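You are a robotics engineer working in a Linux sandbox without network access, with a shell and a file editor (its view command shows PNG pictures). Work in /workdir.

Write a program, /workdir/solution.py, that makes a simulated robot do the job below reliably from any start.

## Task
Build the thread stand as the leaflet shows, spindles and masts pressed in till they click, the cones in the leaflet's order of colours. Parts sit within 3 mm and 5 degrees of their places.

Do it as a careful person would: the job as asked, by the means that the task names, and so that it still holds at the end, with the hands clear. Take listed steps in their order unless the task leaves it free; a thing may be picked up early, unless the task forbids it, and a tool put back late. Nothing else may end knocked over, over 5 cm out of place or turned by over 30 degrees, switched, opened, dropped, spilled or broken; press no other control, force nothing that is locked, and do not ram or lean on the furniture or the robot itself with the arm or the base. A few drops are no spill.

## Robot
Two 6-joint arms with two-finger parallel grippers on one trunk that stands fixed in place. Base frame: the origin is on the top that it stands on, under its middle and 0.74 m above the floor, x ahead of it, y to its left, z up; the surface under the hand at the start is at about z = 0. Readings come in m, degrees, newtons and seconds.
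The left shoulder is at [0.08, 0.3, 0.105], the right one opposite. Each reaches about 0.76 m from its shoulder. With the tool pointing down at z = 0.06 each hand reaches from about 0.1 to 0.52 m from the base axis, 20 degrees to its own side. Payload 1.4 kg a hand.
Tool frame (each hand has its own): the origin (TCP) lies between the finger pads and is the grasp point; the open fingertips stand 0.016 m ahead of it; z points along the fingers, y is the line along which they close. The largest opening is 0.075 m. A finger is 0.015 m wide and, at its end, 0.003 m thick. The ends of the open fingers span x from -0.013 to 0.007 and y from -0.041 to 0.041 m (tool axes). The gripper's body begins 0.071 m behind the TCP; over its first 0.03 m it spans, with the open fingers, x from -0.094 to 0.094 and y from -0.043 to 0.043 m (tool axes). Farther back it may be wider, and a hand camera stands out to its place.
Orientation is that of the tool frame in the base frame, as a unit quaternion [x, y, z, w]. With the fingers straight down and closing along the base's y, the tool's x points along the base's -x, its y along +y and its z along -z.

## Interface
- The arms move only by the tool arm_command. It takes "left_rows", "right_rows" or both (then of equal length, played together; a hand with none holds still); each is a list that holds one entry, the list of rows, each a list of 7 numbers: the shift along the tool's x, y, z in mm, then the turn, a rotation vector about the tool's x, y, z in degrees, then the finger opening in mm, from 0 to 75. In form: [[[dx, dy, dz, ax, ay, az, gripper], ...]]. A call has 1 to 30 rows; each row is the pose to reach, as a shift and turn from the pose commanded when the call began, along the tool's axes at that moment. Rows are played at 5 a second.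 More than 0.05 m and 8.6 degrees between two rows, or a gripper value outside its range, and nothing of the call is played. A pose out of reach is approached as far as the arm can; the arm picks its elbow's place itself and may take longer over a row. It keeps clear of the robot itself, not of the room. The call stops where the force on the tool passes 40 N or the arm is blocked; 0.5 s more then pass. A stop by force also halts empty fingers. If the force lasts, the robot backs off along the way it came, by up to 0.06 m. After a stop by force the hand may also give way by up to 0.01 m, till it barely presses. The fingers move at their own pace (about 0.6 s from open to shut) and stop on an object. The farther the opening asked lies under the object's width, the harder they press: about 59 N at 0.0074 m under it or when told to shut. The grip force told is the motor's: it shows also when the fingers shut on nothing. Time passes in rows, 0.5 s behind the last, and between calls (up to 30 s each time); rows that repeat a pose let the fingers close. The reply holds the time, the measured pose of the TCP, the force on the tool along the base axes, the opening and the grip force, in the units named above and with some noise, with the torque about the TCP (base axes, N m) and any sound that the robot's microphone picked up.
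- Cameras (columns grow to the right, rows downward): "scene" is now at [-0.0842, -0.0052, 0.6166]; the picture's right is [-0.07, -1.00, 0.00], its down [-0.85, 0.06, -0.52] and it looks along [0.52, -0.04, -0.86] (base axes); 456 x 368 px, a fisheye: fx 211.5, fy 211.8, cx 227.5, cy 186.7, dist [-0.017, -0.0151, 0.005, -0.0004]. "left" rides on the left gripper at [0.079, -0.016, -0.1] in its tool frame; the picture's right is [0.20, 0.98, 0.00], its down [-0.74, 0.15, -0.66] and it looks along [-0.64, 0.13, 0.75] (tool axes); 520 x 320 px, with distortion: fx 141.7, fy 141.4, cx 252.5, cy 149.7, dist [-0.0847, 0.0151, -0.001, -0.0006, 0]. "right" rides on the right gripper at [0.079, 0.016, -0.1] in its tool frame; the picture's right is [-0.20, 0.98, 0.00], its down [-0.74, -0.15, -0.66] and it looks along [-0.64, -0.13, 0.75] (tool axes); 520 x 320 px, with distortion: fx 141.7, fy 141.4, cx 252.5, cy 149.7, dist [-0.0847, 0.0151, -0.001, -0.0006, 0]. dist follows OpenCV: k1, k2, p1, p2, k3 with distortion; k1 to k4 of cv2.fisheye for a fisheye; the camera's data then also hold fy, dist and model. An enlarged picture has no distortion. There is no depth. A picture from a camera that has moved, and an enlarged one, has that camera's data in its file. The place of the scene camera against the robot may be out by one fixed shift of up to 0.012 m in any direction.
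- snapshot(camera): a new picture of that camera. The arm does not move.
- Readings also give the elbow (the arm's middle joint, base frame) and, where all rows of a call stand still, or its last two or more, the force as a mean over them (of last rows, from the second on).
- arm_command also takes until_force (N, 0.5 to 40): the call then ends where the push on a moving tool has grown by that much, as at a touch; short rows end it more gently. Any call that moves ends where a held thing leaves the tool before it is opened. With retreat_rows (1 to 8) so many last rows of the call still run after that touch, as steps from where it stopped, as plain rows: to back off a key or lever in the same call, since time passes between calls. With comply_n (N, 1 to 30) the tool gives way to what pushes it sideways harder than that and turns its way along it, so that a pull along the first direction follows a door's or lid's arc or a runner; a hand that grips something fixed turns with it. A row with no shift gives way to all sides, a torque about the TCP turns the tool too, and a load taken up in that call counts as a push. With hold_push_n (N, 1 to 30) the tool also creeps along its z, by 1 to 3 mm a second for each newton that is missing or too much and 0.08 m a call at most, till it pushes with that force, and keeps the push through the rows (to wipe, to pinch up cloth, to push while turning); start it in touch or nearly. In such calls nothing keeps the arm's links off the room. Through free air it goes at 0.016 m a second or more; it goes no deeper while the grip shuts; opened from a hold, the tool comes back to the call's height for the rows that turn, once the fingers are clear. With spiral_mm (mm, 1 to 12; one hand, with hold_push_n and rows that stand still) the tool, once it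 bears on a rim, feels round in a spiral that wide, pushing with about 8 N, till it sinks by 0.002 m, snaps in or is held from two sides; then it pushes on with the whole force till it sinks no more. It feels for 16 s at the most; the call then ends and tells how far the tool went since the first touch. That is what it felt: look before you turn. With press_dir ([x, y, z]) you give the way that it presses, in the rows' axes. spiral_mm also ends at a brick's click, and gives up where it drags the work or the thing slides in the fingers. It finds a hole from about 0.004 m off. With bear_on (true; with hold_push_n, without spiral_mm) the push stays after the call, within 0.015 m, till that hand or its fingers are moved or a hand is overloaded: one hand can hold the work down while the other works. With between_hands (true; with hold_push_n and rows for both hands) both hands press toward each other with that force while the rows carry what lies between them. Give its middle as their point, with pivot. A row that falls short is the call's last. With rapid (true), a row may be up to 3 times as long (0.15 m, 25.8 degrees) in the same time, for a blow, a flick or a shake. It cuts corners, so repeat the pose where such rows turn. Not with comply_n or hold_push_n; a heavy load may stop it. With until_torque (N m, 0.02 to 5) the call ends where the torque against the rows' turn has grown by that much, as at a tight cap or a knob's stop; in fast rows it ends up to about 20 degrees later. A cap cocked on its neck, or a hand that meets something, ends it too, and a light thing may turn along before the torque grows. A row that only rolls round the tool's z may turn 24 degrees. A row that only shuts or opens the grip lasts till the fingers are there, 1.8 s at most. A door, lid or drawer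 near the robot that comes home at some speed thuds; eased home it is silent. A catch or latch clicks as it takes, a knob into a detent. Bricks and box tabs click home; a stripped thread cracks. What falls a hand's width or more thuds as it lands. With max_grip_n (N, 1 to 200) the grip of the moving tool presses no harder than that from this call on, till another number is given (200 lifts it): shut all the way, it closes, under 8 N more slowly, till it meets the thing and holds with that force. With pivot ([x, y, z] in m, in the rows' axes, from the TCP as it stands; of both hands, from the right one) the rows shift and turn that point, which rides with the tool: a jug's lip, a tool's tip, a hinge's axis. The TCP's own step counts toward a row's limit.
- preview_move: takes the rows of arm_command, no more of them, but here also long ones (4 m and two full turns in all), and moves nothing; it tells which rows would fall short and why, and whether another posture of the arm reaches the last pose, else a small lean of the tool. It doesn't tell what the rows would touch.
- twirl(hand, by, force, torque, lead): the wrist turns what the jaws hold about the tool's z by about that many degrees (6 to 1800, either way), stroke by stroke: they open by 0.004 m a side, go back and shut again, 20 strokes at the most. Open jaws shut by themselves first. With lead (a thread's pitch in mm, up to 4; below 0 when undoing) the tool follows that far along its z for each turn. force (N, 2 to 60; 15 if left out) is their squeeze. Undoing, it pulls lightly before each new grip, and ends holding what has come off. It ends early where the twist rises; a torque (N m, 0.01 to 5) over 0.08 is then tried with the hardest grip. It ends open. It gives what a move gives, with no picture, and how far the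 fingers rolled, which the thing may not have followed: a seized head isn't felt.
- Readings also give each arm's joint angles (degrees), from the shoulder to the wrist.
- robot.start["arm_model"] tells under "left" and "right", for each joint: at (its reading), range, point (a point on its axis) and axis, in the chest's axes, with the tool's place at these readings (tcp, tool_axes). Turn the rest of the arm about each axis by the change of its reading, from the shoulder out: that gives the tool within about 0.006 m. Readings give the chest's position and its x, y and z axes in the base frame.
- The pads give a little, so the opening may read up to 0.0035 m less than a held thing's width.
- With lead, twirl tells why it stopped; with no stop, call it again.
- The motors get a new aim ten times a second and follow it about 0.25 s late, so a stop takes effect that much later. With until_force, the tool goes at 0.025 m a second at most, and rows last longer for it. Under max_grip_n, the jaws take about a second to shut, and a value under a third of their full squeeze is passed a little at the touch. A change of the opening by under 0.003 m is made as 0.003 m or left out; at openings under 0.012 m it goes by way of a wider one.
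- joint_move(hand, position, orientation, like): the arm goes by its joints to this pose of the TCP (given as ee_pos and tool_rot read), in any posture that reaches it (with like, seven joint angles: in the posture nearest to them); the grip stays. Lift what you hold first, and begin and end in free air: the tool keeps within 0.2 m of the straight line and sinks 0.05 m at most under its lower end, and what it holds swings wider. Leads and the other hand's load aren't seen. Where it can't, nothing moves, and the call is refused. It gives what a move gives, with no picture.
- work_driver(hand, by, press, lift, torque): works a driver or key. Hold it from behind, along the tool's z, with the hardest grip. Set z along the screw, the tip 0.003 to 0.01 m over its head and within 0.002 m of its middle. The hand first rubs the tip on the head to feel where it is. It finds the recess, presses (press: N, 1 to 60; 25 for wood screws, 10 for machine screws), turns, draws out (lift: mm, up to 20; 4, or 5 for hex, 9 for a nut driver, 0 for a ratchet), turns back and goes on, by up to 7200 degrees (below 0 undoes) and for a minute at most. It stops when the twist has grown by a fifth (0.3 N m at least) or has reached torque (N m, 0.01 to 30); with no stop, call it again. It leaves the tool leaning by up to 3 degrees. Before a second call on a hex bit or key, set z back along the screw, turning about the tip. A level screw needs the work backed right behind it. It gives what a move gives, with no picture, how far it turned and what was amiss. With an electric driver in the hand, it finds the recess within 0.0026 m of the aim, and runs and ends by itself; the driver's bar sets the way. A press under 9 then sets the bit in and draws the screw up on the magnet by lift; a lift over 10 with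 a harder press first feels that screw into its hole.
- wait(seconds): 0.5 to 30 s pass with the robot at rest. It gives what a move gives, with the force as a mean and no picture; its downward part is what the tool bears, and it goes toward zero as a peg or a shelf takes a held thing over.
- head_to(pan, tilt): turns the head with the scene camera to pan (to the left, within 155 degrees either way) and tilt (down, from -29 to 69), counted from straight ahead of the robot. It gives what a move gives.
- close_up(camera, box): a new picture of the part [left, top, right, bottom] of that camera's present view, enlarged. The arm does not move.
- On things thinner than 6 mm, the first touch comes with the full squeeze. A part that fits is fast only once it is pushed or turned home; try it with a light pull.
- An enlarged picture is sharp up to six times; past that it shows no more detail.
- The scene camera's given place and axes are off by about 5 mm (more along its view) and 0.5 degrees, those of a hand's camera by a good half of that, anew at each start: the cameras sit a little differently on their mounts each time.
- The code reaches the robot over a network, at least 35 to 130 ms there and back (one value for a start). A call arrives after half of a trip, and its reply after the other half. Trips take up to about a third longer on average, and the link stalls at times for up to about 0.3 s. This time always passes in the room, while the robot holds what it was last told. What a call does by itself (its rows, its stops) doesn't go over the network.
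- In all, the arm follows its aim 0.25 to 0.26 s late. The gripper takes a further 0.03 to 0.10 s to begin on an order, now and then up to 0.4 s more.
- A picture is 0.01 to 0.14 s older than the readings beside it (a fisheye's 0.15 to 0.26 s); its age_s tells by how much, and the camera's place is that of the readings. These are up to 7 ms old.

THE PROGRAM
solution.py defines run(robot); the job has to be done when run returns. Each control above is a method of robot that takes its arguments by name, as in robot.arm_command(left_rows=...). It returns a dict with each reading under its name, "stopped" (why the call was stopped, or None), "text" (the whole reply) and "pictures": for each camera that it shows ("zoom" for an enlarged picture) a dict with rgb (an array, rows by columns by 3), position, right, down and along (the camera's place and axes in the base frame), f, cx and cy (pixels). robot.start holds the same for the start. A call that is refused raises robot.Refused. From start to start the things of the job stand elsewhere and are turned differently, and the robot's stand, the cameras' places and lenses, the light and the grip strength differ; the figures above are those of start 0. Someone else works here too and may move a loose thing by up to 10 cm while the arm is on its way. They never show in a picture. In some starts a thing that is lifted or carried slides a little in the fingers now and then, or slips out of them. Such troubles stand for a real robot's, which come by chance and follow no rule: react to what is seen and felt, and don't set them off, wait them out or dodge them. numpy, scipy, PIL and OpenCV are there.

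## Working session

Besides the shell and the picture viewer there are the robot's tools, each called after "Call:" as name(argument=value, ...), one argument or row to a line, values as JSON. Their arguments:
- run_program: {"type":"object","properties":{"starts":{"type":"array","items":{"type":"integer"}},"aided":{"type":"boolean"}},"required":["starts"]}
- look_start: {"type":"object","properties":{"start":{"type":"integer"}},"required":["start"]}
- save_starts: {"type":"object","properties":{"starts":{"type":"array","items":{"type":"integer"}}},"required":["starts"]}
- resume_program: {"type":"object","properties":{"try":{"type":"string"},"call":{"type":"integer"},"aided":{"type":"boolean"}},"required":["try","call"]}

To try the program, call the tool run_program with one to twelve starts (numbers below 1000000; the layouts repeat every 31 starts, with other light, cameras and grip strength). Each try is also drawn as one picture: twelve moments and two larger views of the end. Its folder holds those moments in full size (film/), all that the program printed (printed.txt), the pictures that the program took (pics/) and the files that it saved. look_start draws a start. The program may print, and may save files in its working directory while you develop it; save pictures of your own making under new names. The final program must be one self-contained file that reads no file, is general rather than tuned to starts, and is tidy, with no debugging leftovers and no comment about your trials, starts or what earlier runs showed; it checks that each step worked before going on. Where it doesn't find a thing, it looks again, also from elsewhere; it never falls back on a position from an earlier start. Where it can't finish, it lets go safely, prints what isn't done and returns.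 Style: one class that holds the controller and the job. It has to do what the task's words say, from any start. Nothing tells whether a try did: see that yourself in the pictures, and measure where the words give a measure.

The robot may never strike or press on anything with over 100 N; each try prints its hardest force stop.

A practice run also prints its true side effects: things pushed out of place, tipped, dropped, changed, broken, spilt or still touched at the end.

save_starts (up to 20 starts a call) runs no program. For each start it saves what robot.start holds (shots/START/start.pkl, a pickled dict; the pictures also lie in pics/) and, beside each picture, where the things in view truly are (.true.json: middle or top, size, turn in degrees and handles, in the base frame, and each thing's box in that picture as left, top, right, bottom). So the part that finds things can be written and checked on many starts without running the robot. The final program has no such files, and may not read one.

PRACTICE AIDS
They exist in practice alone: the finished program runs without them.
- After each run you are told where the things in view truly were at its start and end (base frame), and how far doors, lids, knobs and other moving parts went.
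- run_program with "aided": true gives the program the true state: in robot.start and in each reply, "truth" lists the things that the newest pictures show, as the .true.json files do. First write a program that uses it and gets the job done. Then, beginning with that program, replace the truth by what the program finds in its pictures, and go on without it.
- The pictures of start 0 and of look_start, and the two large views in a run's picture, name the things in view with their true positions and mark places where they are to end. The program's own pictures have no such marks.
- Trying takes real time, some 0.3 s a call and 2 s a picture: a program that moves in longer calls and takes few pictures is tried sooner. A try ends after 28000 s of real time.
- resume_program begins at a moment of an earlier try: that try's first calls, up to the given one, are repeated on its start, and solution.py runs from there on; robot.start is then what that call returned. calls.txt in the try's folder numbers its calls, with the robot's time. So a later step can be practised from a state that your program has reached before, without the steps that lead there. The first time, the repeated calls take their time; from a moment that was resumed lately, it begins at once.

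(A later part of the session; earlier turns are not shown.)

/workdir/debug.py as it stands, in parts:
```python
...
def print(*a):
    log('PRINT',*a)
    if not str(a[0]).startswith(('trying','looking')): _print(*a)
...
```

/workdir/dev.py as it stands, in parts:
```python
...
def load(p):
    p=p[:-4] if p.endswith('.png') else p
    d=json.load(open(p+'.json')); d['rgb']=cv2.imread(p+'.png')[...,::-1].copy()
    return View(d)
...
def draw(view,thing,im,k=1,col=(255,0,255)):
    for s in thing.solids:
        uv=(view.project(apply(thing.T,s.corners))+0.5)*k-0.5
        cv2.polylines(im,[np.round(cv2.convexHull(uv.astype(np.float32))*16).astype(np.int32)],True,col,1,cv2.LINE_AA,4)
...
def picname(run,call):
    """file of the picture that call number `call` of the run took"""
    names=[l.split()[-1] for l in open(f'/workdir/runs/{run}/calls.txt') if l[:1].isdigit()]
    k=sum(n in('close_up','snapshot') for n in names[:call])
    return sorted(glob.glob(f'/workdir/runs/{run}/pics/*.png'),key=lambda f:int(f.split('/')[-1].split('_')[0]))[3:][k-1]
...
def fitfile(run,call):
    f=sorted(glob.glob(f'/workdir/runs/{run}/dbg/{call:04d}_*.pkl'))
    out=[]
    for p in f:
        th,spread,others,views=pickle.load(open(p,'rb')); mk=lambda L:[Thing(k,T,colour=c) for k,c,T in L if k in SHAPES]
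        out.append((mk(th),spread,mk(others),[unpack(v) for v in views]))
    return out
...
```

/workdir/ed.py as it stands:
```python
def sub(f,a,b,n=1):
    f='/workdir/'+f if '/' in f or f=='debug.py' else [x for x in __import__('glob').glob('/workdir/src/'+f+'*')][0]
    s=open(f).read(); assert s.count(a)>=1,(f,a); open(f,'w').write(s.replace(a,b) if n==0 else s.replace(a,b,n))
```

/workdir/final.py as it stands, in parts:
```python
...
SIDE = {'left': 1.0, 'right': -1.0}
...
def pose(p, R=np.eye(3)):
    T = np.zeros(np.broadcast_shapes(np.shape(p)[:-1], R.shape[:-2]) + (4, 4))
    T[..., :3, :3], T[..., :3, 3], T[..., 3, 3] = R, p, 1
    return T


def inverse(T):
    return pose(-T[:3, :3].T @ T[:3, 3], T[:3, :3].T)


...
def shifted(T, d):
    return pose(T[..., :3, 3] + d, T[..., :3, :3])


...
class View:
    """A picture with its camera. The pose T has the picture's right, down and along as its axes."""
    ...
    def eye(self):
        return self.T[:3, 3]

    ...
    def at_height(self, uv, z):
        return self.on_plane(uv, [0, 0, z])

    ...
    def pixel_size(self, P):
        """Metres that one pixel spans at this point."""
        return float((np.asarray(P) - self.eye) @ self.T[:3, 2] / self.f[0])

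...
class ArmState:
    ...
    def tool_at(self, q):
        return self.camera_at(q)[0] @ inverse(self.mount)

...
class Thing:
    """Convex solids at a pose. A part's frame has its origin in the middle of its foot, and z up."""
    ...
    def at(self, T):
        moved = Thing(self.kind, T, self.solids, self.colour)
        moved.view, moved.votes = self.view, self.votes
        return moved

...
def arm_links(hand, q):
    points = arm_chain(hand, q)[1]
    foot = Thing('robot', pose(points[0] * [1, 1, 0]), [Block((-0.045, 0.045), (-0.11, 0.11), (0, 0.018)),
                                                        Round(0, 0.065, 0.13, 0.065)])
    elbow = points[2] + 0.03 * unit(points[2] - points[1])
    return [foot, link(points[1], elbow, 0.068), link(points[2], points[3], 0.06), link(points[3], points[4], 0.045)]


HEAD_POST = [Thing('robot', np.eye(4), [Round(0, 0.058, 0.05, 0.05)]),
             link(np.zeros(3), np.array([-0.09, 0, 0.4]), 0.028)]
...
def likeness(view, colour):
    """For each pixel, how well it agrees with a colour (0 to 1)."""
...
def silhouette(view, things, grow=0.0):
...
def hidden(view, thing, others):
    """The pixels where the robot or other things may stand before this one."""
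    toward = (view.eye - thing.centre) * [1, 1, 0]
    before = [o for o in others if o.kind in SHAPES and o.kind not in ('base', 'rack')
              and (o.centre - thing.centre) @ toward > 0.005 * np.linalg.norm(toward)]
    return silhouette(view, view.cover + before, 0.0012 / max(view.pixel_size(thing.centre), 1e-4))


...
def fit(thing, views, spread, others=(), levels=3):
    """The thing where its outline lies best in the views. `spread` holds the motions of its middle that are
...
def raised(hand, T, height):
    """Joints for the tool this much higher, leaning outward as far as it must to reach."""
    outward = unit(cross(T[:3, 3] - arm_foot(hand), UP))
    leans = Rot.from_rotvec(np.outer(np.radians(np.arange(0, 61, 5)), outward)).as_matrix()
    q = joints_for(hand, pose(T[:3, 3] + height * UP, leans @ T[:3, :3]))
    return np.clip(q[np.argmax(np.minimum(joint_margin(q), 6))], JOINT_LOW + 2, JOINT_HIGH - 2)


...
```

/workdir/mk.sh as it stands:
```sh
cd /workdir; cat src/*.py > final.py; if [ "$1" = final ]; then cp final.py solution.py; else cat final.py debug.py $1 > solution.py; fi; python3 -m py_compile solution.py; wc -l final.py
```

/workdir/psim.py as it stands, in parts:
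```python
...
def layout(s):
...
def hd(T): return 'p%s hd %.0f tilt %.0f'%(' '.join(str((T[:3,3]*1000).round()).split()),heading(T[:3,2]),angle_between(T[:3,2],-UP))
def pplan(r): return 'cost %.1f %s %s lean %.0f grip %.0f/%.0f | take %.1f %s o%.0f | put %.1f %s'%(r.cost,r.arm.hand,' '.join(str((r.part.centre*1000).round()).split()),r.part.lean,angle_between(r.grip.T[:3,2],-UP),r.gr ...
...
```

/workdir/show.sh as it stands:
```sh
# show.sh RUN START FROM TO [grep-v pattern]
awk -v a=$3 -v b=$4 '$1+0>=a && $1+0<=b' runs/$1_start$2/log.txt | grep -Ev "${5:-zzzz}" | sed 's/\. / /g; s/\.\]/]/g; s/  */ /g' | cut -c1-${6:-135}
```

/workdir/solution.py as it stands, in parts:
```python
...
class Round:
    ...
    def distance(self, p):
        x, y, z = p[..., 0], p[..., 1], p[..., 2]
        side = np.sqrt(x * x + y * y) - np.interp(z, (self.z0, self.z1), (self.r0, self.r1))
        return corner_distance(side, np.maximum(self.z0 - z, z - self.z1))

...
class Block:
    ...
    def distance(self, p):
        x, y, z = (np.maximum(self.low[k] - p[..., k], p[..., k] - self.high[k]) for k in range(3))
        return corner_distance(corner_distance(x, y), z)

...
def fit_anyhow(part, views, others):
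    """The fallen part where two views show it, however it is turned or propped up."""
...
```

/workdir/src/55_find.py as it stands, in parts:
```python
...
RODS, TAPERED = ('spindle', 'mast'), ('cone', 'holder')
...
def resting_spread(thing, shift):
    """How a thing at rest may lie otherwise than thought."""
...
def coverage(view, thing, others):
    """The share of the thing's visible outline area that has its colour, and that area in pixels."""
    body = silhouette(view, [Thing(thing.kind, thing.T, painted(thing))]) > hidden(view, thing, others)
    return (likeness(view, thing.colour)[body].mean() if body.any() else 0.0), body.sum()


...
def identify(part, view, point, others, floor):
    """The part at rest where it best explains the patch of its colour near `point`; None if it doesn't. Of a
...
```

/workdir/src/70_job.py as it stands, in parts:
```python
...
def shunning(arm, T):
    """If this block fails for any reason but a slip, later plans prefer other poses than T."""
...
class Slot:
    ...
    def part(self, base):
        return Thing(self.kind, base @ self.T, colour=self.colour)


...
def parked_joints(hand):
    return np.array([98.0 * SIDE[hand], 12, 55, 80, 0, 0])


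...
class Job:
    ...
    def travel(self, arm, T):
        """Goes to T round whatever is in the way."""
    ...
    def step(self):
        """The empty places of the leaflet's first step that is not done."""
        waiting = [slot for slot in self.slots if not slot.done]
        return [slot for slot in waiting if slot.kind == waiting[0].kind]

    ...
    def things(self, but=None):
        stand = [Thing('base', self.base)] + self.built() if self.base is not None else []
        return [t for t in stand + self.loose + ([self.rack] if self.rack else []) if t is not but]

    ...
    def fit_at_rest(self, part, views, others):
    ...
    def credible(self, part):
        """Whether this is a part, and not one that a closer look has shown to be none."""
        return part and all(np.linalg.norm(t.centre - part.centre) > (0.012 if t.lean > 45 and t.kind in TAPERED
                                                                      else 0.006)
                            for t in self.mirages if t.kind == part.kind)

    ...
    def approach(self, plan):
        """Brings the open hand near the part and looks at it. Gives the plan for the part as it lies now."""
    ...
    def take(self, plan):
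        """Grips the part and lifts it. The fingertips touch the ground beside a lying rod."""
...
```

```bash
cd /workdir; sh show.sh 037 26 373 392 'insp\|settle' 190 | head -14; cat > t93.py <<'E'
from psim import *
np.set_printoptions(precision=0,suppress=True)
def desc(f): return f and '%s lean %.0f m %.2f s %.2f'%(f.centre*1000,f.lean,f.match,f.seen)
for s,calls in ((30,[82]),(26,[628,675,739,793,847,866])):
    job=layout(s)
    for c in calls:
        th,spread,others,views=fitfile('037_start%d'%s,c)[0]
        for v in views:
            if len(views)>1 and v is views[0]: v.doubts=0.0015*np.eye(3)
        t=time.process_time(); print(s,c,th[0].colour,desc(th[0]),'->',desc(job.fit_at_rest(th[0],views,others)),'%.1fs'%(time.process_time()-t))
for s,call,pics_,cols in ((30,82,['029'],['white']),(26,628,None,None)):
    job=layout(s); th,spread,others,views=fitfile('037_start%d'%s,call)[0]; sv=views[-1]
    fixed=[t for t in job.fixtures if t.kind in('leaflet','robot')]
    if s==26: pics_,cols=[picname('037_start26',c)[-12:-9] for c in range(17,30) if picname('037_start26',c)],['yellow','blue','green','white','red']
    for p in pics_:
        v0=load(f'runs/037_start{s}/pics/{p}_zoom.png'); v=View(v0.data,sv.T,sv.white)
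        v.cover=HEAD_POST+[l for h in SIDE for l in arm_links(h,parked_joints(h))]
        point=v.at_height(np.array([v.w/2,v.h/2]),0.02)
        for col in cols:
            if likeness(v,col)[v.h//2-30:v.h//2+30,v.w//2-30:v.w//2+30].mean()>0.3:
                print(s,p,col,desc(identify(Thing('cone',np.eye(4),colour=col),v,point,[Thing('base',job.base)]+fixed,job.floor)))
E
python3 t93.py
```

```text
 373 fingers 46.9
 376 travel left p[ 8 667 289] hd 98 tilt 33 err [ 0.7 1.8 -2 ] 0.1s
 379 fit holder d [-1.9 7.4 -0.2] [ 1.6 0.3 -0 ] m 0.04 s 1.00 dr [0 0 0] nv 1 c [226 -89 30.7] lean 1.5 
 380 found holder black [197.1 -89.8 31.7] lean 0 match 0.71 seen 1.00 
 381 insp spindle d [0.1 0.1 0.7] lean 0.0 match 0.76 seen 0.69
 381 insp spindle d [ 0.1 -0.1 0.1] lean 0.3 match 0.76 seen 0.68
 381 insp spindle d [ 0.2 -0.2 0.3] lean 0.2 match 0.74 seen 0.69
 381 insp spindle d [ 0.1 -0.1 0.1] lean 0.3 match 0.78 seen 0.69
 381 insp spindle d [ 0.3 -0.8 0.3] lean 1.1 match 0.78 seen 0.70
 381 === holder black -> holder 1 1s cost 3.9 left [468 408 31] lean 1 grip 10/42 | take 0.0 p[464 407 48] hd 12 tilt 10 open 47 | put 3.3 p[341 339 72] hd 50 tilt 10
 382 travel left p[451 404 121] hd 12 tilt 10 err [-1.1 1.9 -1.2] 0.1s
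 383 reg True [0.9 0 0.1] 0
 385 fit holder d [-0.5 -0.4 0.5] [-0.1 0 0 ] m 0.66 s 1.00 dr [ 0.1 -0.1 1 ] nv 2 c [467.1 407.3 31.6] lean 0.4 
 386 glide [453.6 404.6 104 ] err [0.3 0.8 0.9] F [0.7 0.1 1.6] w 46.9
30 82 white [474. 251.  25.] lean 94 m 0.00 s 0.00 -> [470. 220.  54.] lean 1 m 0.33 s 1.00 0.8s
26 628 green [286. 564.  53.] lean 1 m 0.00 s 0.00 -> [286. 564.  54.] lean 1 m 0.28 s 0.50 0.4s
26 675 yellow [210. 575.  25.] lean 95 m 0.00 s 0.00 -> [216. 563.  54.] lean 1 m 0.57 s 0.50 1.4s
26 739 yellow [216. 578.  25.] lean 94 m 0.00 s 0.00 -> [218. 561.  56.] lean 1 m 0.72 s 0.40 0.9s
26 793 yellow [220. 559.  53.] lean 105 m 0.00 s 0.00 -> [219. 562.  55.] lean 1 m 0.67 s 0.44 0.9s
26 847 blue [213. 494.  24.] lean 95 m 0.00 s 0.00 -> [196. 467.  53.] lean 2 m 0.70 s 0.50 1.3s
26 866 blue [185. 490.  26.] lean 94 m 0.00 s 0.00 -> [197. 466.  53.] lean 1 m 0.79 s 0.50 1.3s
30 029 white [494. 231.  26.] lean 94 m 0.41 s 1.00
26 027 red [391. 461.  54.] lean 1 m 0.55 s 1.00
26 028 blue [213. 494.  24.] lean 95 m 0.47 s 0.45
26 029 white [311. 462.  54.] lean 1 m 0.54 s 1.00
26 030 green [289. 569.  48.] lean 0 m 0.44 s 1.00
```

```bash
cd /workdir; cat > t94.py <<'E'
from psim import *
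np.set_printoptions(precision=0,suppress=True)
def desc(f): return f and '%s lean %.0f m %.2f s %.2f'%(f.centre*1000,f.lean,f.match,f.seen)
ims=[]
for s,call,p,col,c in ((30,82,'029','white',[0.472,0.221,0.006]),(26,628,'028','blue',[0.197,0.466,0.006])):
    job=layout(s); th,spread,others,views=fitfile('037_start%d'%s,call)[0]; sv=views[-1]
    v0=load(f'runs/037_start{s}/pics/{p}_zoom.png'); v=View(v0.data,sv.T,sv.white)
    v.cover=HEAD_POST+[l for h in SIDE for l in arm_links(h,parked_joints(h))]
    g=Thing('cone',pose(c),colour=col); f=fit(g,[v],resting_spread(g,0.004),[],2); print(desc(f),coverage(v,f,[]))
    im=v.rgb.copy(); draw(v,f,im); L=likeness(v,col); h=hidden(v,f,[])
    ims+=[im[...,::-1],np.dstack([L*255,L*255,h*200]).astype(np.uint8)]
    n=np.log((cv2.GaussianBlur(v.rgb.astype(np.float32),(0,0),2.0)+3)/(np.float32(v.white)+3))
    if s==30:
      for (x,y) in ((228,200),(228,260),(270,240),(190,220),(215,140),(330,250),(150,280),(290,215)):
        print(x,y,v.rgb[y,x],'a %.2f b %.2f'%(n[y,x,0]-n[y,x,1],n[y,x,2]-n[y,x,1]),'L %.2f'%L[y,x])
cv2.imwrite('view/m.png',cv2.resize(np.hstack(ims),None,fx=0.8,fy=0.8,interpolation=cv2.INTER_AREA))
E
python3 t94.py
```

```text
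[470. 220.  54.] lean 1 m 0.34 s 1.00 (np.float32(0.97028434), np.int64(14788))
228 200 [137 136 124] a 0.01 b 0.01 L 1.00
228 260 [81 75 67] a 0.05 b -0.02 L 1.00
270 240 [107 102  91] a 0.04 b -0.02 L 1.00
190 220 [114 112 101] a 0.01 b -0.00 L 1.00
215 140 [136 135 126] a 0.00 b 0.03 L 1.00
330 250 [124 107  78] a 0.13 b -0.20 L 0.00
150 280 [129 112  82] a 0.14 b -0.20 L 0.00
290 215 [96 84 62] a 0.13 b -0.19 L 0.00
[196. 466.  53.] lean 1 m 0.37 s 0.42 (np.float32(0.7873366), np.int64(7099))
```

View /workdir/view/m.png

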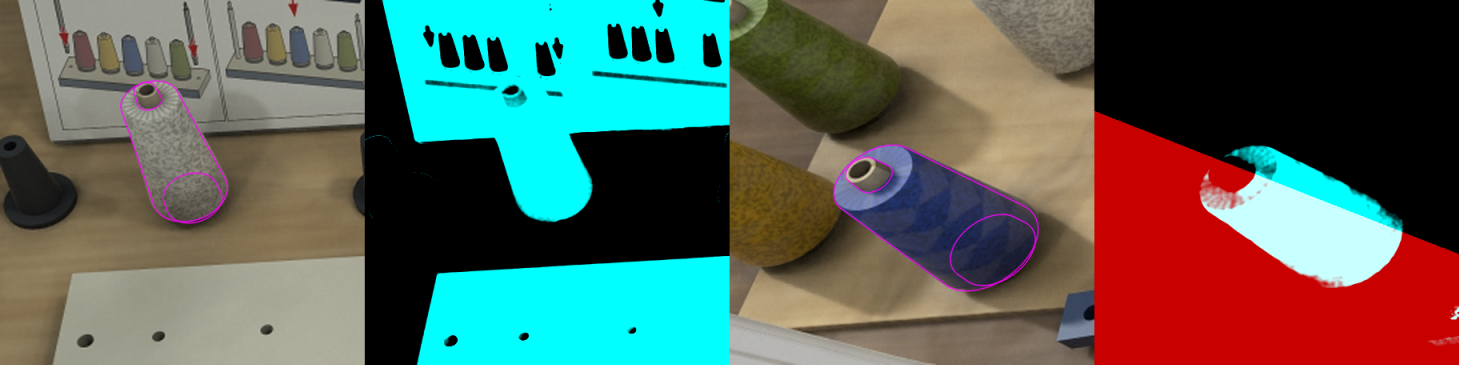

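```bash
cd /workdir; python3 - <<'E'
from ed import sub
sub('50',"""    \"\"\"The pixels where the robot or other things may stand before this one.\"\"\"
""","""    \"\"\"The pixels where the robot or other things may stand before this one, or it is white on a white leaflet.\"\"\"
""")
sub('50',"""    return silhouette(view, view.cover + before, 0.0012 / max(view.pixel_size(thing.centre), 1e-4))
""","""    behind = [o for o in others if o.kind == 'leaflet' and thing.colour == 'white']
    return silhouette(view, view.cover + before + behind, 0.0012 / max(view.pixel_size(thing.centre), 1e-4))
""")
sub('70',"""        views, others = [view for view in (near, far) if view], self.things(part)
""","""        views = [view for view in (near, far) if view]
        others = self.things(part) + [self.leaflet] * (part.colour == 'white')
""")
sub('70',"""        \"\"\"Brings the open hand near the part and looks at it. Gives the plan for the part as it lies now.\"\"\"
        arm = plan.arm
        for _ in range(4):
            arm.opening = arm.loose_opening = plan.take.opening
            with shunning(arm, plan.take.T):
                self.travel(arm, shifted(plan.take.T, plan.take.free))
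""","""        \"\"\"Brings the open hand near the part and looks at it. Gives the plan for the part as it lies now. A cone
        that seems to lie, but was seen only in part, may well stand: it is first looked at from higher up.\"\"\"
        arm, doubted = plan.arm, plan.part.kind == 'cone' and plan.part.lean > 45 and plan.part.seen < 0.8
        for height in [0.06] * doubted + [0] * 4:
            arm.opening = arm.loose_opening = plan.take.opening
            T = shifted(plan.take.T, plan.take.free)
            with shunning(arm, plan.take.T):
                self.travel(arm, arm.tool_at(raised(arm.hand, T, height)) if height else T)
""")
sub('70',"""                take = plan.take._replace(T=part.T @ inverse(before.T) @ plan.take.T)
                return plan._replace(part=part, take=take)
            plan = self.plan(part, plan.targets, [arm], plan.cost + 6)
            if plan is None:
""","""                plan = plan._replace(part=part, take=plan.take._replace(T=part.T @ inverse(before.T) @ plan.take.T))
                if not height:
                    return plan
            else:
                plan = self.plan(part, plan.targets, [arm], plan.cost + 6)
            if plan is None:
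""")
sub('70',"""        return part and all(np.linalg.norm(t.centre - part.centre) > (0.012 if t.lean > 45 and t.kind in TAPERED
                                                                      else 0.006)
                            for t in self.mirages if t.kind == part.kind)
""","""        apart = 0.012 if part and part.kind in TAPERED and part.lean > 45 else 0.006
        return part and all(t.kind != part.kind or np.linalg.norm(t.centre - part.centre) > apart for t in self.mirages)
""")
E
sed -i 's/job.fit_at_rest(th\[0\],views,others)/job.fit_at_rest(th[0],views,others+[job.leaflet])/; s/\[628,675,739,793,847,866\]/[628]/' t93.py; python3 t93.py; awk 'length>120' src/*.py; sh mk.sh
```

```text
30 82 white [474. 251.  25.] lean 94 m 0.00 s 0.00 -> [470. 221.  54.] lean 1 m 0.50 s 0.57 0.7s
26 628 green [286. 564.  53.] lean 1 m 0.00 s 0.00 -> [286. 564.  54.] lean 1 m 0.28 s 0.50 0.4s
30 029 white [470. 220.  54.] lean 1 m 0.52 s 0.56
26 027 red [391. 461.  54.] lean 1 m 0.55 s 1.00
26 028 blue [213. 494.  24.] lean 95 m 0.47 s 0.45
26 029 white [311. 462.  54.] lean 1 m 0.54 s 1.00
26 030 green [289. 569.  48.] lean 0 m 0.44 s 1.00
2543 final.py
```

Call:
run_program(
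  starts=[371,367,369,347,359],
)

```text
start 371: the program ran to its end; ended at 766 s after 608 calls; force stops 0; side effects: none; picture: runs/038_start371/film.png
truly, at the start (base frame, m): stand base middle [0.35, 0.104, 0.018], turned -91.0 degrees; cone holder middle [0.424, 0.367, 0.031], turned -3.0 degrees; machine cone middle [0.33, 0.439, 0.054], turned 167.0 degrees; cone holder middle [0.485, 0.311, 0.031], turned -95.0 degrees; machine cone middle [0.22, 0.399, 0.054], turned 11.0 degrees; cone holder middle [0.472, 0.102, 0.031], turned -1.0 degrees; machine cone middle [0.421, 0.442, 0.054], turned 86.0 degrees; cone holder middle [0.445, -0.238, 0.031], turned -127.0 degrees; machine cone middle [0.477, 0.219, 0.054], turned -175.0 degrees; cone holder middle [0.482, -0.059, 0.031], turned 121.0 degrees; machine cone middle [0.504, 0.378, 0.054], turned 30.0 degrees; guide bar middle [0.237, 0.106, 0.024], turned -91.0 degrees; spindle middle [0.316, -0.145, 0.071], turned -1.0 degrees; spindle middle [0.358, -0.146, 0.071], turned -1.0 degrees; spindle middle [0.4, -0.147, 0.071], turned -1.0 degrees; mast middle [0.442, -0.147, 0.104], turned -1.0 degrees
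truly, at the end (base frame, m): stand base middle [0.35, 0.104, 0.018], turned -91.0 degrees; cone holder middle [0.36, 0.162, 0.055], turned -86.0 degrees; machine cone middle [0.33, 0.439, 0.054], turned 167.0 degrees; cone holder middle [0.361, 0.219, 0.055], turned -157.0 degrees; machine cone middle [0.22, 0.399, 0.054], turned 11.0 degrees; cone holder middle [0.36, 0.103, 0.055], turned -32.0 degrees; machine cone middle [0.421, 0.442, 0.054], turned 86.0 degrees; cone holder middle [0.36, 0.046, 0.055], turned -58.0 degrees; machine cone middle [0.477, 0.219, 0.054], turned -175.0 degrees; cone holder middle [0.359, -0.013, 0.055], turned 169.0 degrees; machine cone middle [0.504, 0.378, 0.054], turned 30.0 degrees; guide bar middle [0.237, 0.106, 0.024], turned -91.0 degrees; spindle middle [0.362, 0.22, 0.065], turned 39.0 degrees; spindle middle [0.361, 0.162, 0.065], turned 19.0 degrees; spindle middle [0.36, 0.104, 0.065], turned 9.0 degrees; spindle middle [0.359, 0.046, 0.065], turned 81.0 degrees
not done: cone 1, cone 2, cone 3, cone 4, cone 5, mast 1, mast 2, the guide bar

start 367: the program ran to its end; ended at 782 s after 650 calls; force stops 0; side effects: none; picture: runs/038_start367/film.png
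truly, at the start (base frame, m): stand base middle [0.339, 0.222, 0.018], turned -90.0 degrees; cone holder middle [0.471, 0.405, 0.031], turned -110.0 degrees; machine cone middle [0.394, 0.458, 0.054], turned 0.0 degrees; cone holder middle [0.46, 0.296, 0.031], turned 0.0 degrees; machine cone middle [0.219, 0.56, 0.054], turned 102.0 degrees; cone holder middle [0.442, 0.062, 0.031], turned 17.0 degrees; machine cone middle [0.2, 0.461, 0.054], turned 13.0 degrees; cone holder middle [0.447, -0.126, 0.031], turned 120.0 degrees; machine cone middle [0.314, 0.457, 0.054], turned 150.0 degrees; cone holder middle [0.237, -0.101, 0.031], turned 161.0 degrees; machine cone middle [0.288, 0.559, 0.054], turned -116.0 degrees; guide bar middle [0.176, 0.245, 0.012], turned 95.0 degrees; spindle middle [0.309, -0.028, 0.071], turned 0.0 degrees; spindle middle [0.351, -0.028, 0.071], turned 0.0 degrees; spindle middle [0.393, -0.027, 0.071], turned 0.0 degrees; mast middle [0.435, -0.027, 0.104], turned 0.0 degrees
truly, at the end (base frame, m): stand base middle [0.339, 0.222, 0.018], turned -90.0 degrees; cone holder middle [0.349, 0.281, 0.055], turned -108.0 degrees; machine cone middle [0.394, 0.458, 0.054], turned 0.0 degrees; cone holder middle [0.348, 0.222, 0.055], turned -99.0 degrees; machine cone middle [0.219, 0.56, 0.054], turned 102.0 degrees; cone holder middle [0.349, 0.165, 0.055], turned -54.0 degrees; machine cone middle [0.2, 0.461, 0.054], turned 13.0 degrees; cone holder middle [0.348, 0.106, 0.055], turned 141.0 degrees; machine cone middle [0.314, 0.457, 0.054], turned 150.0 degrees; cone holder middle [0.348, 0.339, 0.055], turned -78.0 degrees; machine cone middle [0.288, 0.559, 0.054], turned -116.0 degrees; guide bar middle [0.176, 0.245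, 0.012], turned 95.0 degrees; spindle middle [0.348, 0.339, 0.065], turned 41.0 degrees; spindle middle [0.348, 0.281, 0.065], turned 30.0 degrees; spindle middle [0.348, 0.222, 0.065], turned 21.0 degrees; spindle middle [0.349, 0.164, 0.065], turned 21.0 degrees
not done: cone 1, cone 2, cone 3, cone 4, cone 5, mast 1, mast 2, the guide bar

start 369: the program ran to its end; ended at 1081 s after 585 calls; force stops 0; side effects: none; picture: runs/038_start369/film.png
truly, at the start (base frame, m): stand base middle [0.358, -0.1, 0.018], turned -90.0 degrees; cone holder middle [0.479, 0.065, 0.031], turned -180.0 degrees; machine cone middle [0.156, 0.293, 0.019], turned 41.0 degrees; cone holder middle [0.48, -0.027, 0.031], turned 0.0 degrees; machine cone middle [0.282, 0.12, 0.054], turned -179.0 degrees; cone holder middle [0.512, 0.175, 0.031], turned -140.0 degrees; machine cone middle [0.385, 0.22, 0.054], turned -137.0 degrees; cone holder middle [0.54, -0.438, 0.031], turned 130.0 degrees; machine cone middle [0.419, 0.14, 0.054], turned -135.0 degrees; cone holder middle [0.477, -0.136, 0.031], turned 157.0 degrees; machine cone middle [0.116, 0.08, 0.019], turned 94.0 degrees; guide bar middle [0.171, -0.142, 0.006], turned 91.0 degrees; spindle middle [0.244, -0.35, 0.071], turned 0.0 degrees; spindle middle [0.286, -0.35, 0.071], turned 0.0 degrees; spindle middle [0.328, -0.35, 0.071], turned 0.0 degrees; spindle middle [0.37, -0.35, 0.071], turned 0.0 degrees
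truly, at the end (base frame, m): stand base middle [0.359, -0.1, 0.018], turned -90.0 degrees; cone holder middle [0.368, 0.016, 0.055], turned 127.0 degrees; machine cone middle [0.156, 0.293, 0.019], turned 41.0 degrees; cone holder middle [0.368, -0.042, 0.055], turned 8.0 degrees; machine cone middle [0.282, 0.12, 0.054], turned -178.0 degrees; cone holder middle [0.368, -0.157, 0.055], turned -170.0 degrees; machine cone middle [0.385, 0.22, 0.054], turned -137.0 degrees; cone holder middle [0.368, -0.216, 0.055], turned 169.0 degrees; machine cone middle [0.419, 0.14, 0.054], turned -135.0 degrees; cone holder middle [0.368, -0.101, 0.055], turned 177.0 degrees; machine cone middle [0.116, 0.08, 0.019], turned 94.0 degrees; guide bar middle [0.171, -0.142, 0.006], turned 91.0 degrees; spindle middle [0.368, 0.016, 0.065], turned 139.0 degrees; spindle middle [0.368, -0.042, 0.065], turned 70.0 degrees; spindle middle [0.368, -0.1, 0.065], turned 70.0 degrees; spindle middle [0.368, -0.158, 0.065], turned 60.0 degrees
not done: cone 1, cone 2, cone 3, cone 4, cone 5, mast 1, mast 2, the guide bar

start 347: the program ran to its end; ended at 1116 s after 592 calls; force stops 0; side effects: none; picture: runs/038_start347/film.png
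truly, at the start (base frame, m): stand base middle [0.358, -0.1, 0.018], turned -90.0 degrees; cone holder middle [0.483, 0.213, 0.031], turned -133.0 degrees; machine cone middle [0.494, 0.088, 0.054], turned -1.0 degrees; cone holder middle [0.461, -0.037, 0.031], turned 141.0 degrees; machine cone middle [0.255, 0.33, 0.019], turned 2.0 degrees; cone holder middle [0.467, -0.175, 0.031], turned 47.0 degrees; machine cone middle [0.295, 0.159, 0.054], turned 76.0 degrees; cone holder middle [0.574, -0.41, 0.031], turned 121.0 degrees; machine cone middle [0.113, 0.088, 0.019], turned 101.0 degrees; cone holder middle [0.479, -0.271, 0.031], turned 85.0 degrees; machine cone middle [0.41, 0.149, 0.054], turned 11.0 degrees; guide bar middle [0.185, -0.121, 0.012], turned -76.0 degrees; spindle middle [0.244, -0.35, 0.071], turned 0.0 degrees; spindle middle [0.286, -0.35, 0.071], turned 0.0 degrees; spindle middle [0.328, -0.35, 0.071], turned 0.0 degrees; spindle middle [0.37, -0.35, 0.071], turned 0.0 degrees
truly, at the end (base frame, m): stand base middle [0.359, -0.1, 0.018], turned -90.0 degrees; cone holder middle [0.369, -0.042, 0.055], turned 176.0 degrees; machine cone middle [0.494, 0.088, 0.054], turned -1.0 degrees; cone holder middle [0.368, 0.015, 0.055], turned 146.0 degrees; machine cone middle [0.255, 0.33, 0.019], turned 2.0 degrees; cone holder middle [0.368, -0.1, 0.055], turned 76.0 degrees; machine cone middle [0.295, 0.159, 0.054], turned 76.0 degrees; cone holder middle [0.368, -0.217, 0.055], turned 131.0 degrees; machine cone middle [0.113, 0.088, 0.019], turned 101.0 degrees; cone holder middle [0.368, -0.159, 0.055], turned 154.0 degrees; machine cone middle [0.41, 0.149, 0.054], turned 11.0 degrees; guide bar middle [0.185, -0.121,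 0.011], turned -76.0 degrees; spindle middle [0.368, 0.016, 0.065], turned 130.0 degrees; spindle middle [0.368, -0.042, 0.065], turned 70.0 degrees; spindle middle [0.368, -0.1, 0.065], turned 60.0 degrees; spindle middle [0.368, -0.158, 0.065], turned 50.0 degrees
not done: cone 1, cone 2, cone 3, cone 4, cone 5, mast 1, mast 2, the guide bar

start 359: the program ran to its end; ended at 1282 s after 597 calls; force stops 0; side effects: none; picture: runs/038_start359/film.png
truly, at the start (base frame, m): stand base middle [0.358, -0.1, 0.018], turned -90.0 degrees; cone holder middle [0.448, 0.139, 0.031], turned 154.0 degrees; machine cone middle [0.529, 0.148, 0.054], turned -177.0 degrees; cone holder middle [0.48, -0.027, 0.031], turned 0.0 degrees; machine cone middle [0.119, 0.161, 0.019], turned 83.0 degrees; cone holder middle [0.48, -0.1, 0.031], turned 0.0 degrees; machine cone middle [0.45, 0.056, 0.054], turned 90.0 degrees; cone holder middle [0.498, -0.418, 0.031], turned 10.0 degrees; machine cone middle [0.351, 0.226, 0.054], turned 174.0 degrees; cone holder middle [0.478, -0.188, 0.031], turned -147.0 degrees; machine cone middle [0.12, 0.115, 0.019], turned -78.0 degrees; guide bar middle [0.245, -0.1, 0.024], turned -90.0 degrees; spindle middle [0.244, -0.35, 0.071], turned 0.0 degrees; spindle middle [0.286, -0.35, 0.071], turned 0.0 degrees; spindle middle [0.328, -0.35, 0.071], turned 0.0 degrees; mast middle [0.454, -0.35, 0.104], turned 0.0 degrees
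truly, at the end (base frame, m): stand base middle [0.358, -0.1, 0.018], turned -90.0 degrees; cone holder middle [0.368, 0.017, 0.055], turned 79.0 degrees; machine cone middle [0.529, 0.148, 0.054], turned -177.0 degrees; cone holder middle [0.368, -0.041, 0.055], turned 3.0 degrees; machine cone middle [0.119, 0.161, 0.019], turned 83.0 degrees; cone holder middle [0.368, -0.099, 0.055], turned 30.0 degrees; machine cone middle [0.45, 0.056, 0.054], turned 90.0 degrees; cone holder middle [0.369, -0.216, 0.055], turned 38.0 degrees; machine cone middle [0.351, 0.226, 0.054], turned 174.0 degrees; cone holder middle [0.368, -0.157, 0.055], turned -108.0 degrees; machine cone middle [0.12, 0.115, 0.019], turned -78.0 degrees; guide bar middle [0.245, -0.1, 0.024], turned -90.0 degrees; spindle middle [0.368, 0.016, 0.065], turned 120.0 degrees; spindle middle [0.368, -0.042, 0.065], turned 69.0 degrees; spindle middle [0.368, -0.1, 0.065], turned 70.0 degrees; spindle middle [0.368, -0.158, 0.065], turned 59.0 degrees
not done: cone 1, cone 2, cone 3, cone 4, cone 5, mast 1, mast 2, the guide bar
```

```bash
cd /workdir; R=$(ls runs | sort | tail -1 | cut -d_ -f1); for s in 371 367 369 347 359; do echo "== $R $s"; grep PRINT runs/${R}_start$s/log.txt; done
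```

```text
== 038 371
 484 PRINT trying again: can't multiply sequence by non-int of type 'numpy.bool'
 487 PRINT trying again: can't multiply sequence by non-int of type 'numpy.bool'
 501 PRINT trying again: can't multiply sequence by non-int of type 'numpy.bool'
 504 PRINT trying again: can't multiply sequence by non-int of type 'numpy.bool'
 507 PRINT trying again: can't multiply sequence by non-int of type 'numpy.bool'
 521 PRINT trying again: can't multiply sequence by non-int of type 'numpy.bool'
 524 PRINT trying again: can't multiply sequence by non-int of type 'numpy.bool'
 527 PRINT trying again: can't multiply sequence by non-int of type 'numpy.bool'
 541 PRINT trying again: can't multiply sequence by non-int of type 'numpy.bool'
 544 PRINT trying again: can't multiply sequence by non-int of type 'numpy.bool'
 547 PRINT trying again: can't multiply sequence by non-int of type 'numpy.bool'
 561 PRINT trying again: can't multiply sequence by non-int of type 'numpy.bool'
 564 PRINT trying again: can't multiply sequence by non-int of type 'numpy.bool'
 567 PRINT trying again: can't multiply sequence by non-int of type 'numpy.bool'
 581 PRINT trying again: can't multiply sequence by non-int of type 'numpy.bool'
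 584 PRINT trying again: can't multiply sequence by non-int of type 'numpy.bool'
 587 PRINT trying again: can't multiply sequence by non-int of type 'numpy.bool'
 601 PRINT trying again: can't multiply sequence by non-int of type 'numpy.bool'
 604 PRINT trying again: can't multiply sequence by non-int of type 'numpy.bool'
 607 PRINT trying again: can't multiply sequence by non-int of type 'numpy.bool'
 607 PRINT not done: cone 1, cone 2, cone 3, cone 4, cone 5, mast 1, mast 2, the guide bar
== 038 367
 526 PRINT trying again: can't multiply sequence by non-int of type 'numpy.bool'
 529 PRINT trying again: can't multiply sequence by non-int of type 'numpy.bool'
 543 PRINT trying again: can't multiply sequence by non-int of type 'numpy.bool'
 546 PRINT trying again: can't multiply sequence by non-int of type 'numpy.bool'
 549 PRINT trying again: can't multiply sequence by non-int of type 'numpy.bool'
 563 PRINT trying again: can't multiply sequence by non-int of type 'numpy.bool'
 566 PRINT trying again: can't multiply sequence by non-int of type 'numpy.bool'
 569 PRINT trying again: can't multiply sequence by non-int of type 'numpy.bool'
 583 PRINT trying again: can't multiply sequence by non-int of type 'numpy.bool'
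 586 PRINT trying again: can't multiply sequence by non-int of type 'numpy.bool'
 589 PRINT trying again: can't multiply sequence by non-int of type 'numpy.bool'
 603 PRINT trying again: can't multiply sequence by non-int of type 'numpy.bool'
 606 PRINT trying again: can't multiply sequence by non-int of type 'numpy.bool'
 609 PRINT trying again: can't multiply sequence by non-int of type 'numpy.bool'
 623 PRINT trying again: can't multiply sequence by non-int of type 'numpy.bool'
 626 PRINT trying again: can't multiply sequence by non-int of type 'numpy.bool'
 629 PRINT trying again: can't multiply sequence by non-int of type 'numpy.bool'
 643 PRINT trying again: can't multiply sequence by non-int of type 'numpy.bool'
 646 PRINT trying again: can't multiply sequence by non-int of type 'numpy.bool'
 649 PRINT trying again: can't multiply sequence by non-int of type 'numpy.bool'
 649 PRINT not done: cone 1, cone 2, cone 3, cone 4, cone 5, mast 1, mast 2, the guide bar
== 038 369
 455 PRINT trying again: can't multiply sequence by non-int of type 'numpy.bool'
 458 PRINT trying again: can't multiply sequence by non-int of type 'numpy.bool'
 473 PRINT trying again: can't multiply sequence by non-int of type 'numpy.bool'
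 476 PRINT trying again: can't multiply sequence by non-int of type 'numpy.bool'
 479 PRINT trying again: can't multiply sequence by non-int of type 'numpy.bool'
 494 PRINT trying again: can't multiply sequence by non-int of type 'numpy.bool'
 497 PRINT trying again: can't multiply sequence by non-int of type 'numpy.bool'
 500 PRINT trying again: can't multiply sequence by non-int of type 'numpy.bool'
 515 PRINT trying again: can't multiply sequence by non-int of type 'numpy.bool'
 518 PRINT trying again: can't multiply sequence by non-int of type 'numpy.bool'
 521 PRINT trying again: can't multiply sequence by non-int of type 'numpy.bool'
 536 PRINT trying again: can't multiply sequence by non-int of type 'numpy.bool'
 539 PRINT trying again: can't multiply sequence by non-int of type 'numpy.bool'
 542 PRINT trying again: can't multiply sequence by non-int of type 'numpy.bool'
 557 PRINT trying again: can't multiply sequence by non-int of type 'numpy.bool'
 560 PRINT trying again: can't multiply sequence by non-int of type 'numpy.bool'
 563 PRINT trying again: can't multiply sequence by non-int of type 'numpy.bool'
 578 PRINT trying again: can't multiply sequence by non-int of type 'numpy.bool'
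 581 PRINT trying again: can't multiply sequence by non-int of type 'numpy.bool'
 584 PRINT trying again: can't multiply sequence by non-int of type 'numpy.bool'
 584 PRINT not done: cone 1, cone 2, cone 3, cone 4, cone 5, mast 1, mast 2, the guide bar
== 038 347
 456 PRINT trying again: can't multiply sequence by non-int of type 'numpy.bool'
 459 PRINT trying again: can't multiply sequence by non-int of type 'numpy.bool'
 475 PRINT trying again: can't multiply sequence by non-int of type 'numpy.bool'
 478 PRINT trying again: can't multiply sequence by non-int of type 'numpy.bool'
 481 PRINT trying again: can't multiply sequence by non-int of type 'numpy.bool'
 497 PRINT trying again: can't multiply sequence by non-int of type 'numpy.bool'
 500 PRINT trying again: can't multiply sequence by non-int of type 'numpy.bool'
 503 PRINT trying again: can't multiply sequence by non-int of type 'numpy.bool'
 519 PRINT trying again: can't multiply sequence by non-int of type 'numpy.bool'
 522 PRINT trying again: can't multiply sequence by non-int of type 'numpy.bool'
 525 PRINT trying again: can't multiply sequence by non-int of type 'numpy.bool'
 541 PRINT trying again: can't multiply sequence by non-int of type 'numpy.bool'
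 544 PRINT trying again: can't multiply sequence by non-int of type 'numpy.bool'
 547 PRINT trying again: can't multiply sequence by non-int of type 'numpy.bool'
 563 PRINT trying again: can't multiply sequence by non-int of type 'numpy.bool'
 566 PRINT trying again: can't multiply sequence by non-int of type 'numpy.bool'
 569 PRINT trying again: can't multiply sequence by non-int of type 'numpy.bool'
 585 PRINT trying again: can't multiply sequence by non-int of type 'numpy.bool'
 588 PRINT trying again: can't multiply sequence by non-int of type 'numpy.bool'
 591 PRINT trying again: can't multiply sequence by non-int of type 'numpy.bool'
 591 PRINT not done: cone 1, cone 2, cone 3, cone 4, cone 5, mast 1, mast 2, the guide bar
== 038 359
 461 PRINT trying again: can't multiply sequence by non-int of type 'numpy.bool'
 464 PRINT trying again: can't multiply sequence by non-int of type 'numpy.bool'
 480 PRINT trying again: can't multiply sequence by non-int of type 'numpy.bool'
 483 PRINT trying again: can't multiply sequence by non-int of type 'numpy.bool'
 486 PRINT trying again: can't multiply sequence by non-int of type 'numpy.bool'
 502 PRINT trying again: can't multiply sequence by non-int of type 'numpy.bool'
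 505 PRINT trying again: can't multiply sequence by non-int of type 'numpy.bool'
 508 PRINT trying again: can't multiply sequence by non-int of type 'numpy.bool'
 524 PRINT trying again: can't multiply sequence by non-int of type 'numpy.bool'
 527 PRINT trying again: can't multiply sequence by non-int of type 'numpy.bool'
 530 PRINT trying again: can't multiply sequence by non-int of type 'numpy.bool'
 546 PRINT trying again: can't multiply sequence by non-int of type 'numpy.bool'
 549 PRINT trying again: can't multiply sequence by non-int of type 'numpy.bool'
 552 PRINT trying again: can't multiply sequence by non-int of type 'numpy.bool'
 568 PRINT trying again: can't multiply sequence by non-int of type 'numpy.bool'
 571 PRINT trying again: can't multiply sequence by non-int of type 'numpy.bool'
 574 PRINT trying again: can't multiply sequence by non-int of type 'numpy.bool'
 590 PRINT trying again: can't multiply sequence by non-int of type 'numpy.bool'
 593 PRINT trying again: can't multiply sequence by non-int of type 'numpy.bool'
 596 PRINT trying again: can't multiply sequence by non-int of type 'numpy.bool'
 596 PRINT not done: cone 1, cone 2, cone 3, cone 4, cone 5, mast 1, mast 2, the guide bar
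```

```bash
cd /workdir; python3 - <<'E'
from ed import sub
sub('70',"for height in [0.06] * doubted + [0] * 4:","for height in (0.06 if doubted else 0, 0, 0, 0):")
E
grep -n "\] \* " src/*.py | grep -v "np\.\|@" | cut -c1-170; diff -r src_v15 src | grep "^>" | cut -c1-135 | head -70
cat > t95.py <<'E'
from psim import *
job=layout(6)
for x in job.slots:
    if x.kind=='cone': break
    x.done=True
job.loose=[t for t in job.loose if t.kind=='cone']
job.travel=lambda a,T: print('travel',hd(T)); job.register=lambda a:None; job.look_at=lambda p,a=None: p.at(p.T)
for part in [t for t in job.loose if t.centre[1]>0.3]+[job.loose[0]]:
    plan=job.plan(part,[(s,0) for s in job.step() if s.colour==part.colour],job.arms); print(pplan(job.approach(plan)))
print(job.credible(None),job.credible(job.loose[0])); job.mirages=[job.loose[0]]; print(job.credible(job.loose[0]), [job.step()].count(job.step()))
E
python3 t95.py
```

```text
src/20_view.py:36:                n = n / r * t * (1 + k[0] * t ** 2 + k[1] * t ** 4 + k[2] * t ** 6 + k[3] * t ** 8)
src/20_view.py:40:                                       k[2] * (r2 + 2 * y * y) + 2 * k[3] * x * y], -1)
src/20_view.py:41:                n = n * (1 + k[0] * r2 + k[1] * r2 ** 2 + k[4] * r2 ** 3) + skew
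src/30_base.py:82:    guess = seen[i[a], None] + scale[:, None] * (model - model[j[a], None])
src/30_base.py:110:            P = apply(frame, p + strip + offsets[:, None] * normal)
src/30_base.py:130:        seen = [[*marks[i, :2], 0] for i, _ in pairs] * 2 + [e[2] for e in edges]
src/30_base.py:132:        normals = [[1.0, 0.0]] * len(pairs) + [[0.0, 1.0]] * len(pairs)
src/40_shapes.py:143:    foot = Thing('robot', pose(points[0] * [1, 1, 0]), [Block((-0.045, 0.045), (-0.11, 0.11), (0, 0.018)),
src/50_fit.py:42:                uv = p[:, :2] / p[:, 2:] * view.f + view.c
src/50_fit.py:78:    P, normals = starts[k] + (at - k)[:, None] * (ends[k] - starts[k]), normals[k] / lengths[k, None]
src/50_fit.py:89:    at = uv[:, None] + offsets[:, None] * normals[:, None] + along * width
src/50_fit.py:157:            values = flat[rows + cell] * (cell + 1 - at) + flat[rows + cell + 1] * (at - cell)
src/55_find.py:318:        P, steel = centres + along[:, None] * axes, []
src/60_plan.py:42:    wrist = bends[:, 4:5] + axes[:, 4:5] * [[0], [0.065]]
src/60_plan.py:60:        toward = unit(self.T[:3, 2] * [1, 1, 0])
src/70_job.py:24:        arm.shunned += [] if 'left the tool' in str(hitch) else [T] * (3 if 'reach' in str(hitch) else 1)
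src/70_job.py:291:        others = self.things(part) + [self.leaflet] * (part.colour == 'white')
src/70_job.py:628:            for place, R in product(self.free_places(part), turns + [turn([1, 0, 0], 180)] * (part.kind in RODS)):
src/70_job.py:731:        across = unit(grip[:3, 1] * [1, 1, part.kind == 'bar'])
>     """The pixels where the robot or other things may stand before this one, or it is white on a white leaflet."""
>     behind = [o for o in others if o.kind == 'leaflet' and thing.colour == 'white']
>     return silhouette(view, view.cover + before + behind, 0.0012 / max(view.pixel_size(thing.centre), 1e-4))
> RODS, TAPERED = ('spindle', 'mast'), ('cone', 'holder')
> def standing(part, point, floor):
>     return part.at(pose(np.r_[point[:2], floor(point)]))
> 
> 
>     """The part at rest where it best explains the patch of its colour near `point`; None if it doesn't. Of a
>     standing cone, the patch may be only the foot or the top."""
>     pale = ('base', 'leaflet') if part.colour in ('white', 'navy') else ()
>     alike = [o for o in others if o.colour == part.colour or o.kind in pale]
>     best, guesses = (0, None), []
>         guesses.append(part.at(pose(view.at_height(view.project(point), height) - R @ part.middle, R)))
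>     if part.kind == 'cone':
>         guesses += [standing(part, view.at_height(view.project(point), z), floor) for z in (0.025, 0.08)]
>     for guess in guesses:
> 
> 
> def fit_standing(part, views, others, floor):
>     """The part as it would stand near the place where it was thought to lie."""
>     places = part.centre + part.height * grid([-0.25, 0, 0.25], [-0.25, 0, 0.25]).reshape(-1, 3)
>     pool = [standing(part, place, floor) for place in places]
>     best = max((fit(t, views, resting_spread(t, 0.009), others, 2) for t in pool), key=lambda t: t.match)
>     return fit(best, views, resting_spread(best, 0.003), others)
>         views = [view for view in (near, far) if view]
>         others = self.things(part) + [self.leaflet] * (part.colour == 'white')
>         if part.kind in TAPERED and part.lean > 25 and found.match < 0.55:
>             found = max(found, fit_standing(part, views, others, self.floor), key=lambda f: f.match)
>         if part.kind in TAPERED and found.lean > 25 and found.match < 0.45 and len(views) > 1:
>         unmoved = part.kind in TAPERED and part.lean < 10 and gap(found.T, part.T)[0] < 0.004
>         return found if found.match > LEAST_MATCH[part.kind] - 0.07 * unmoved else None
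>             thing = view and identify(part, view, point, self.things() + found + fixed, self.floor)
>         apart = 0.012 if part and part.kind in TAPERED and part.lean > 45 else 0.006
>         return part and all(t.kind != part.kind or np.linalg.norm(t.centre - part.centre) > apart for t in self.mirages)
>         skews = (0, -12, 12) if part.kind in TAPERED and part.lean > 45 else (0,)
>         """Brings the open hand near the part and looks at it. Gives the plan for the part as it lies now. A cone
>         that seems to lie, but was seen only in part, may well stand: it is first looked at from higher up."""
>         arm, doubted = plan.arm, plan.part.kind == 'cone' and plan.part.lean > 45 and plan.part.seen < 0.8
>         for height in (0.06 if doubted else 0, 0, 0, 0):
>             T = shifted(plan.take.T, plan.take.free)
>                 self.travel(arm, arm.tool_at(raised(arm.hand, T, height)) if height else T)
>                 plan = plan._replace(part=part, take=plan.take._replace(T=part.T @ inverse(before.T) @ plan.take.T))
>                 if not height:
>                     return plan
>             else:
>                 plan = self.plan(part, plan.targets, [arm], plan.cost + 6)
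>         stuck = []
>             if not slots or stuck.count(slots) > 2:
>                 stuck.append(slots)
>                 self.mirages = [t for t in self.loose if t.kind == slots[0].kind]
>                 self.loose = [t for t in self.loose if t.kind != slots[0].kind]
travel p[242. 371. 156.] hd -45 tilt 18
travel p[242. 371. 96.] hd -60 tilt 17
cost 15.9 left [255. 330. 19.] lean 95 grip 80/69 | take 4.7 p[253. 352. 24.] hd -60 tilt 17 o59 | put 7.7 p[360. -41. 104.] hd -10 tilt 80
travel p[462. 106. 140.] hd -30 tilt 25
cost 1.3 left [494. 88. 54.] lean 0 grip 25/65 | take 0.0 p[490. 90. 72.] hd -30 tilt 25 o61 | put 0.7 p[365. 20. 100.] hd -70 tilt 25
None True
False 1
```

```bash
cd /workdir; python3 - <<'E'
from ed import sub
sub('70',"""        if part.kind in TAPERED and part.lean > 25 and found.match < 0.55:
            found = max(found, fit_standing(part, views, others, self.floor), key=lambda f: f.match)
        if part.kind in TAPERED and found.lean > 25 and found.match < 0.45 and len(views) > 1:
            free = fit_anyhow(part, views, others)
            found = free if free.match > 0.47 and min(t.distance(free.centre) for t in others) > 0.004 else found
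""","""        if part.kind in TAPERED and part.lean > 25 and found.match < 0.55:
            found = likelier(found, fit_standing(part, views, others, self.floor), others)
            if len(views) > 1 and found.match < 0.45:
                found = likelier(found, fit_anyhow(part, views, others), others)
""")
sub('55',"""def fit_standing(part, views""","""def likelier(found, rival, others):
    \"\"\"The rival, if it fits well and better than what was found, and is none of the other things.\"\"\"
    apart = min(t.distance(rival.centre) for t in others) > 0.004
    return rival if apart and rival.match > max(found.match, 0.47) else found


def fit_standing(part, views""")
E
sed -i 's/(26,\[628\])/(26,[628,675,739,847])/' t93.py; python3 t93.py; python3 t95.py | tail -4; awk 'length>120' src/*.py; sh mk.sh final; python3 -c "import solution"; python3 -m pyflakes solution.py 2>&1 | head; rm -rf src_v15; cp -r src src_v15; cp solution.py final_v15.py
```

```text
30 82 white [474. 251.  25.] lean 94 m 0.00 s 0.00 -> [470. 221.  54.] lean 1 m 0.50 s 0.57 0.9s
26 628 green [286. 564.  53.] lean 1 m 0.00 s 0.00 -> [286. 564.  54.] lean 1 m 0.28 s 0.50 0.5s
26 675 yellow [210. 575.  25.] lean 95 m 0.00 s 0.00 -> [216. 563.  54.] lean 1 m 0.57 s 0.50 1.5s
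26 739 yellow [216. 578.  25.] lean 94 m 0.00 s 0.00 -> [218. 561.  56.] lean 1 m 0.72 s 0.40 1.0s
26 847 blue [213. 494.  24.] lean 95 m 0.00 s 0.00 -> [196. 467.  53.] lean 2 m 0.70 s 0.50 1.5s
30 029 white [470. 220.  54.] lean 1 m 0.52 s 0.56
26 027 red [391. 461.  54.] lean 1 m 0.55 s 1.00
26 028 blue [213. 494.  24.] lean 95 m 0.47 s 0.45
26 029 white [311. 462.  54.] lean 1 m 0.54 s 1.00
26 030 green [289. 569.  48.] lean 0 m 0.44 s 1.00
travel p[462. 106. 140.] hd -30 tilt 25
cost 1.3 left [494. 88. 54.] lean 0 grip 25/65 | take 0.0 p[490. 90. 72.] hd -30 tilt 25 o61 | put 0.7 p[365. 20. 100.] hd -70 tilt 25
None True
False 1
2548 final.py
python3.13: No module named pyflakes
```

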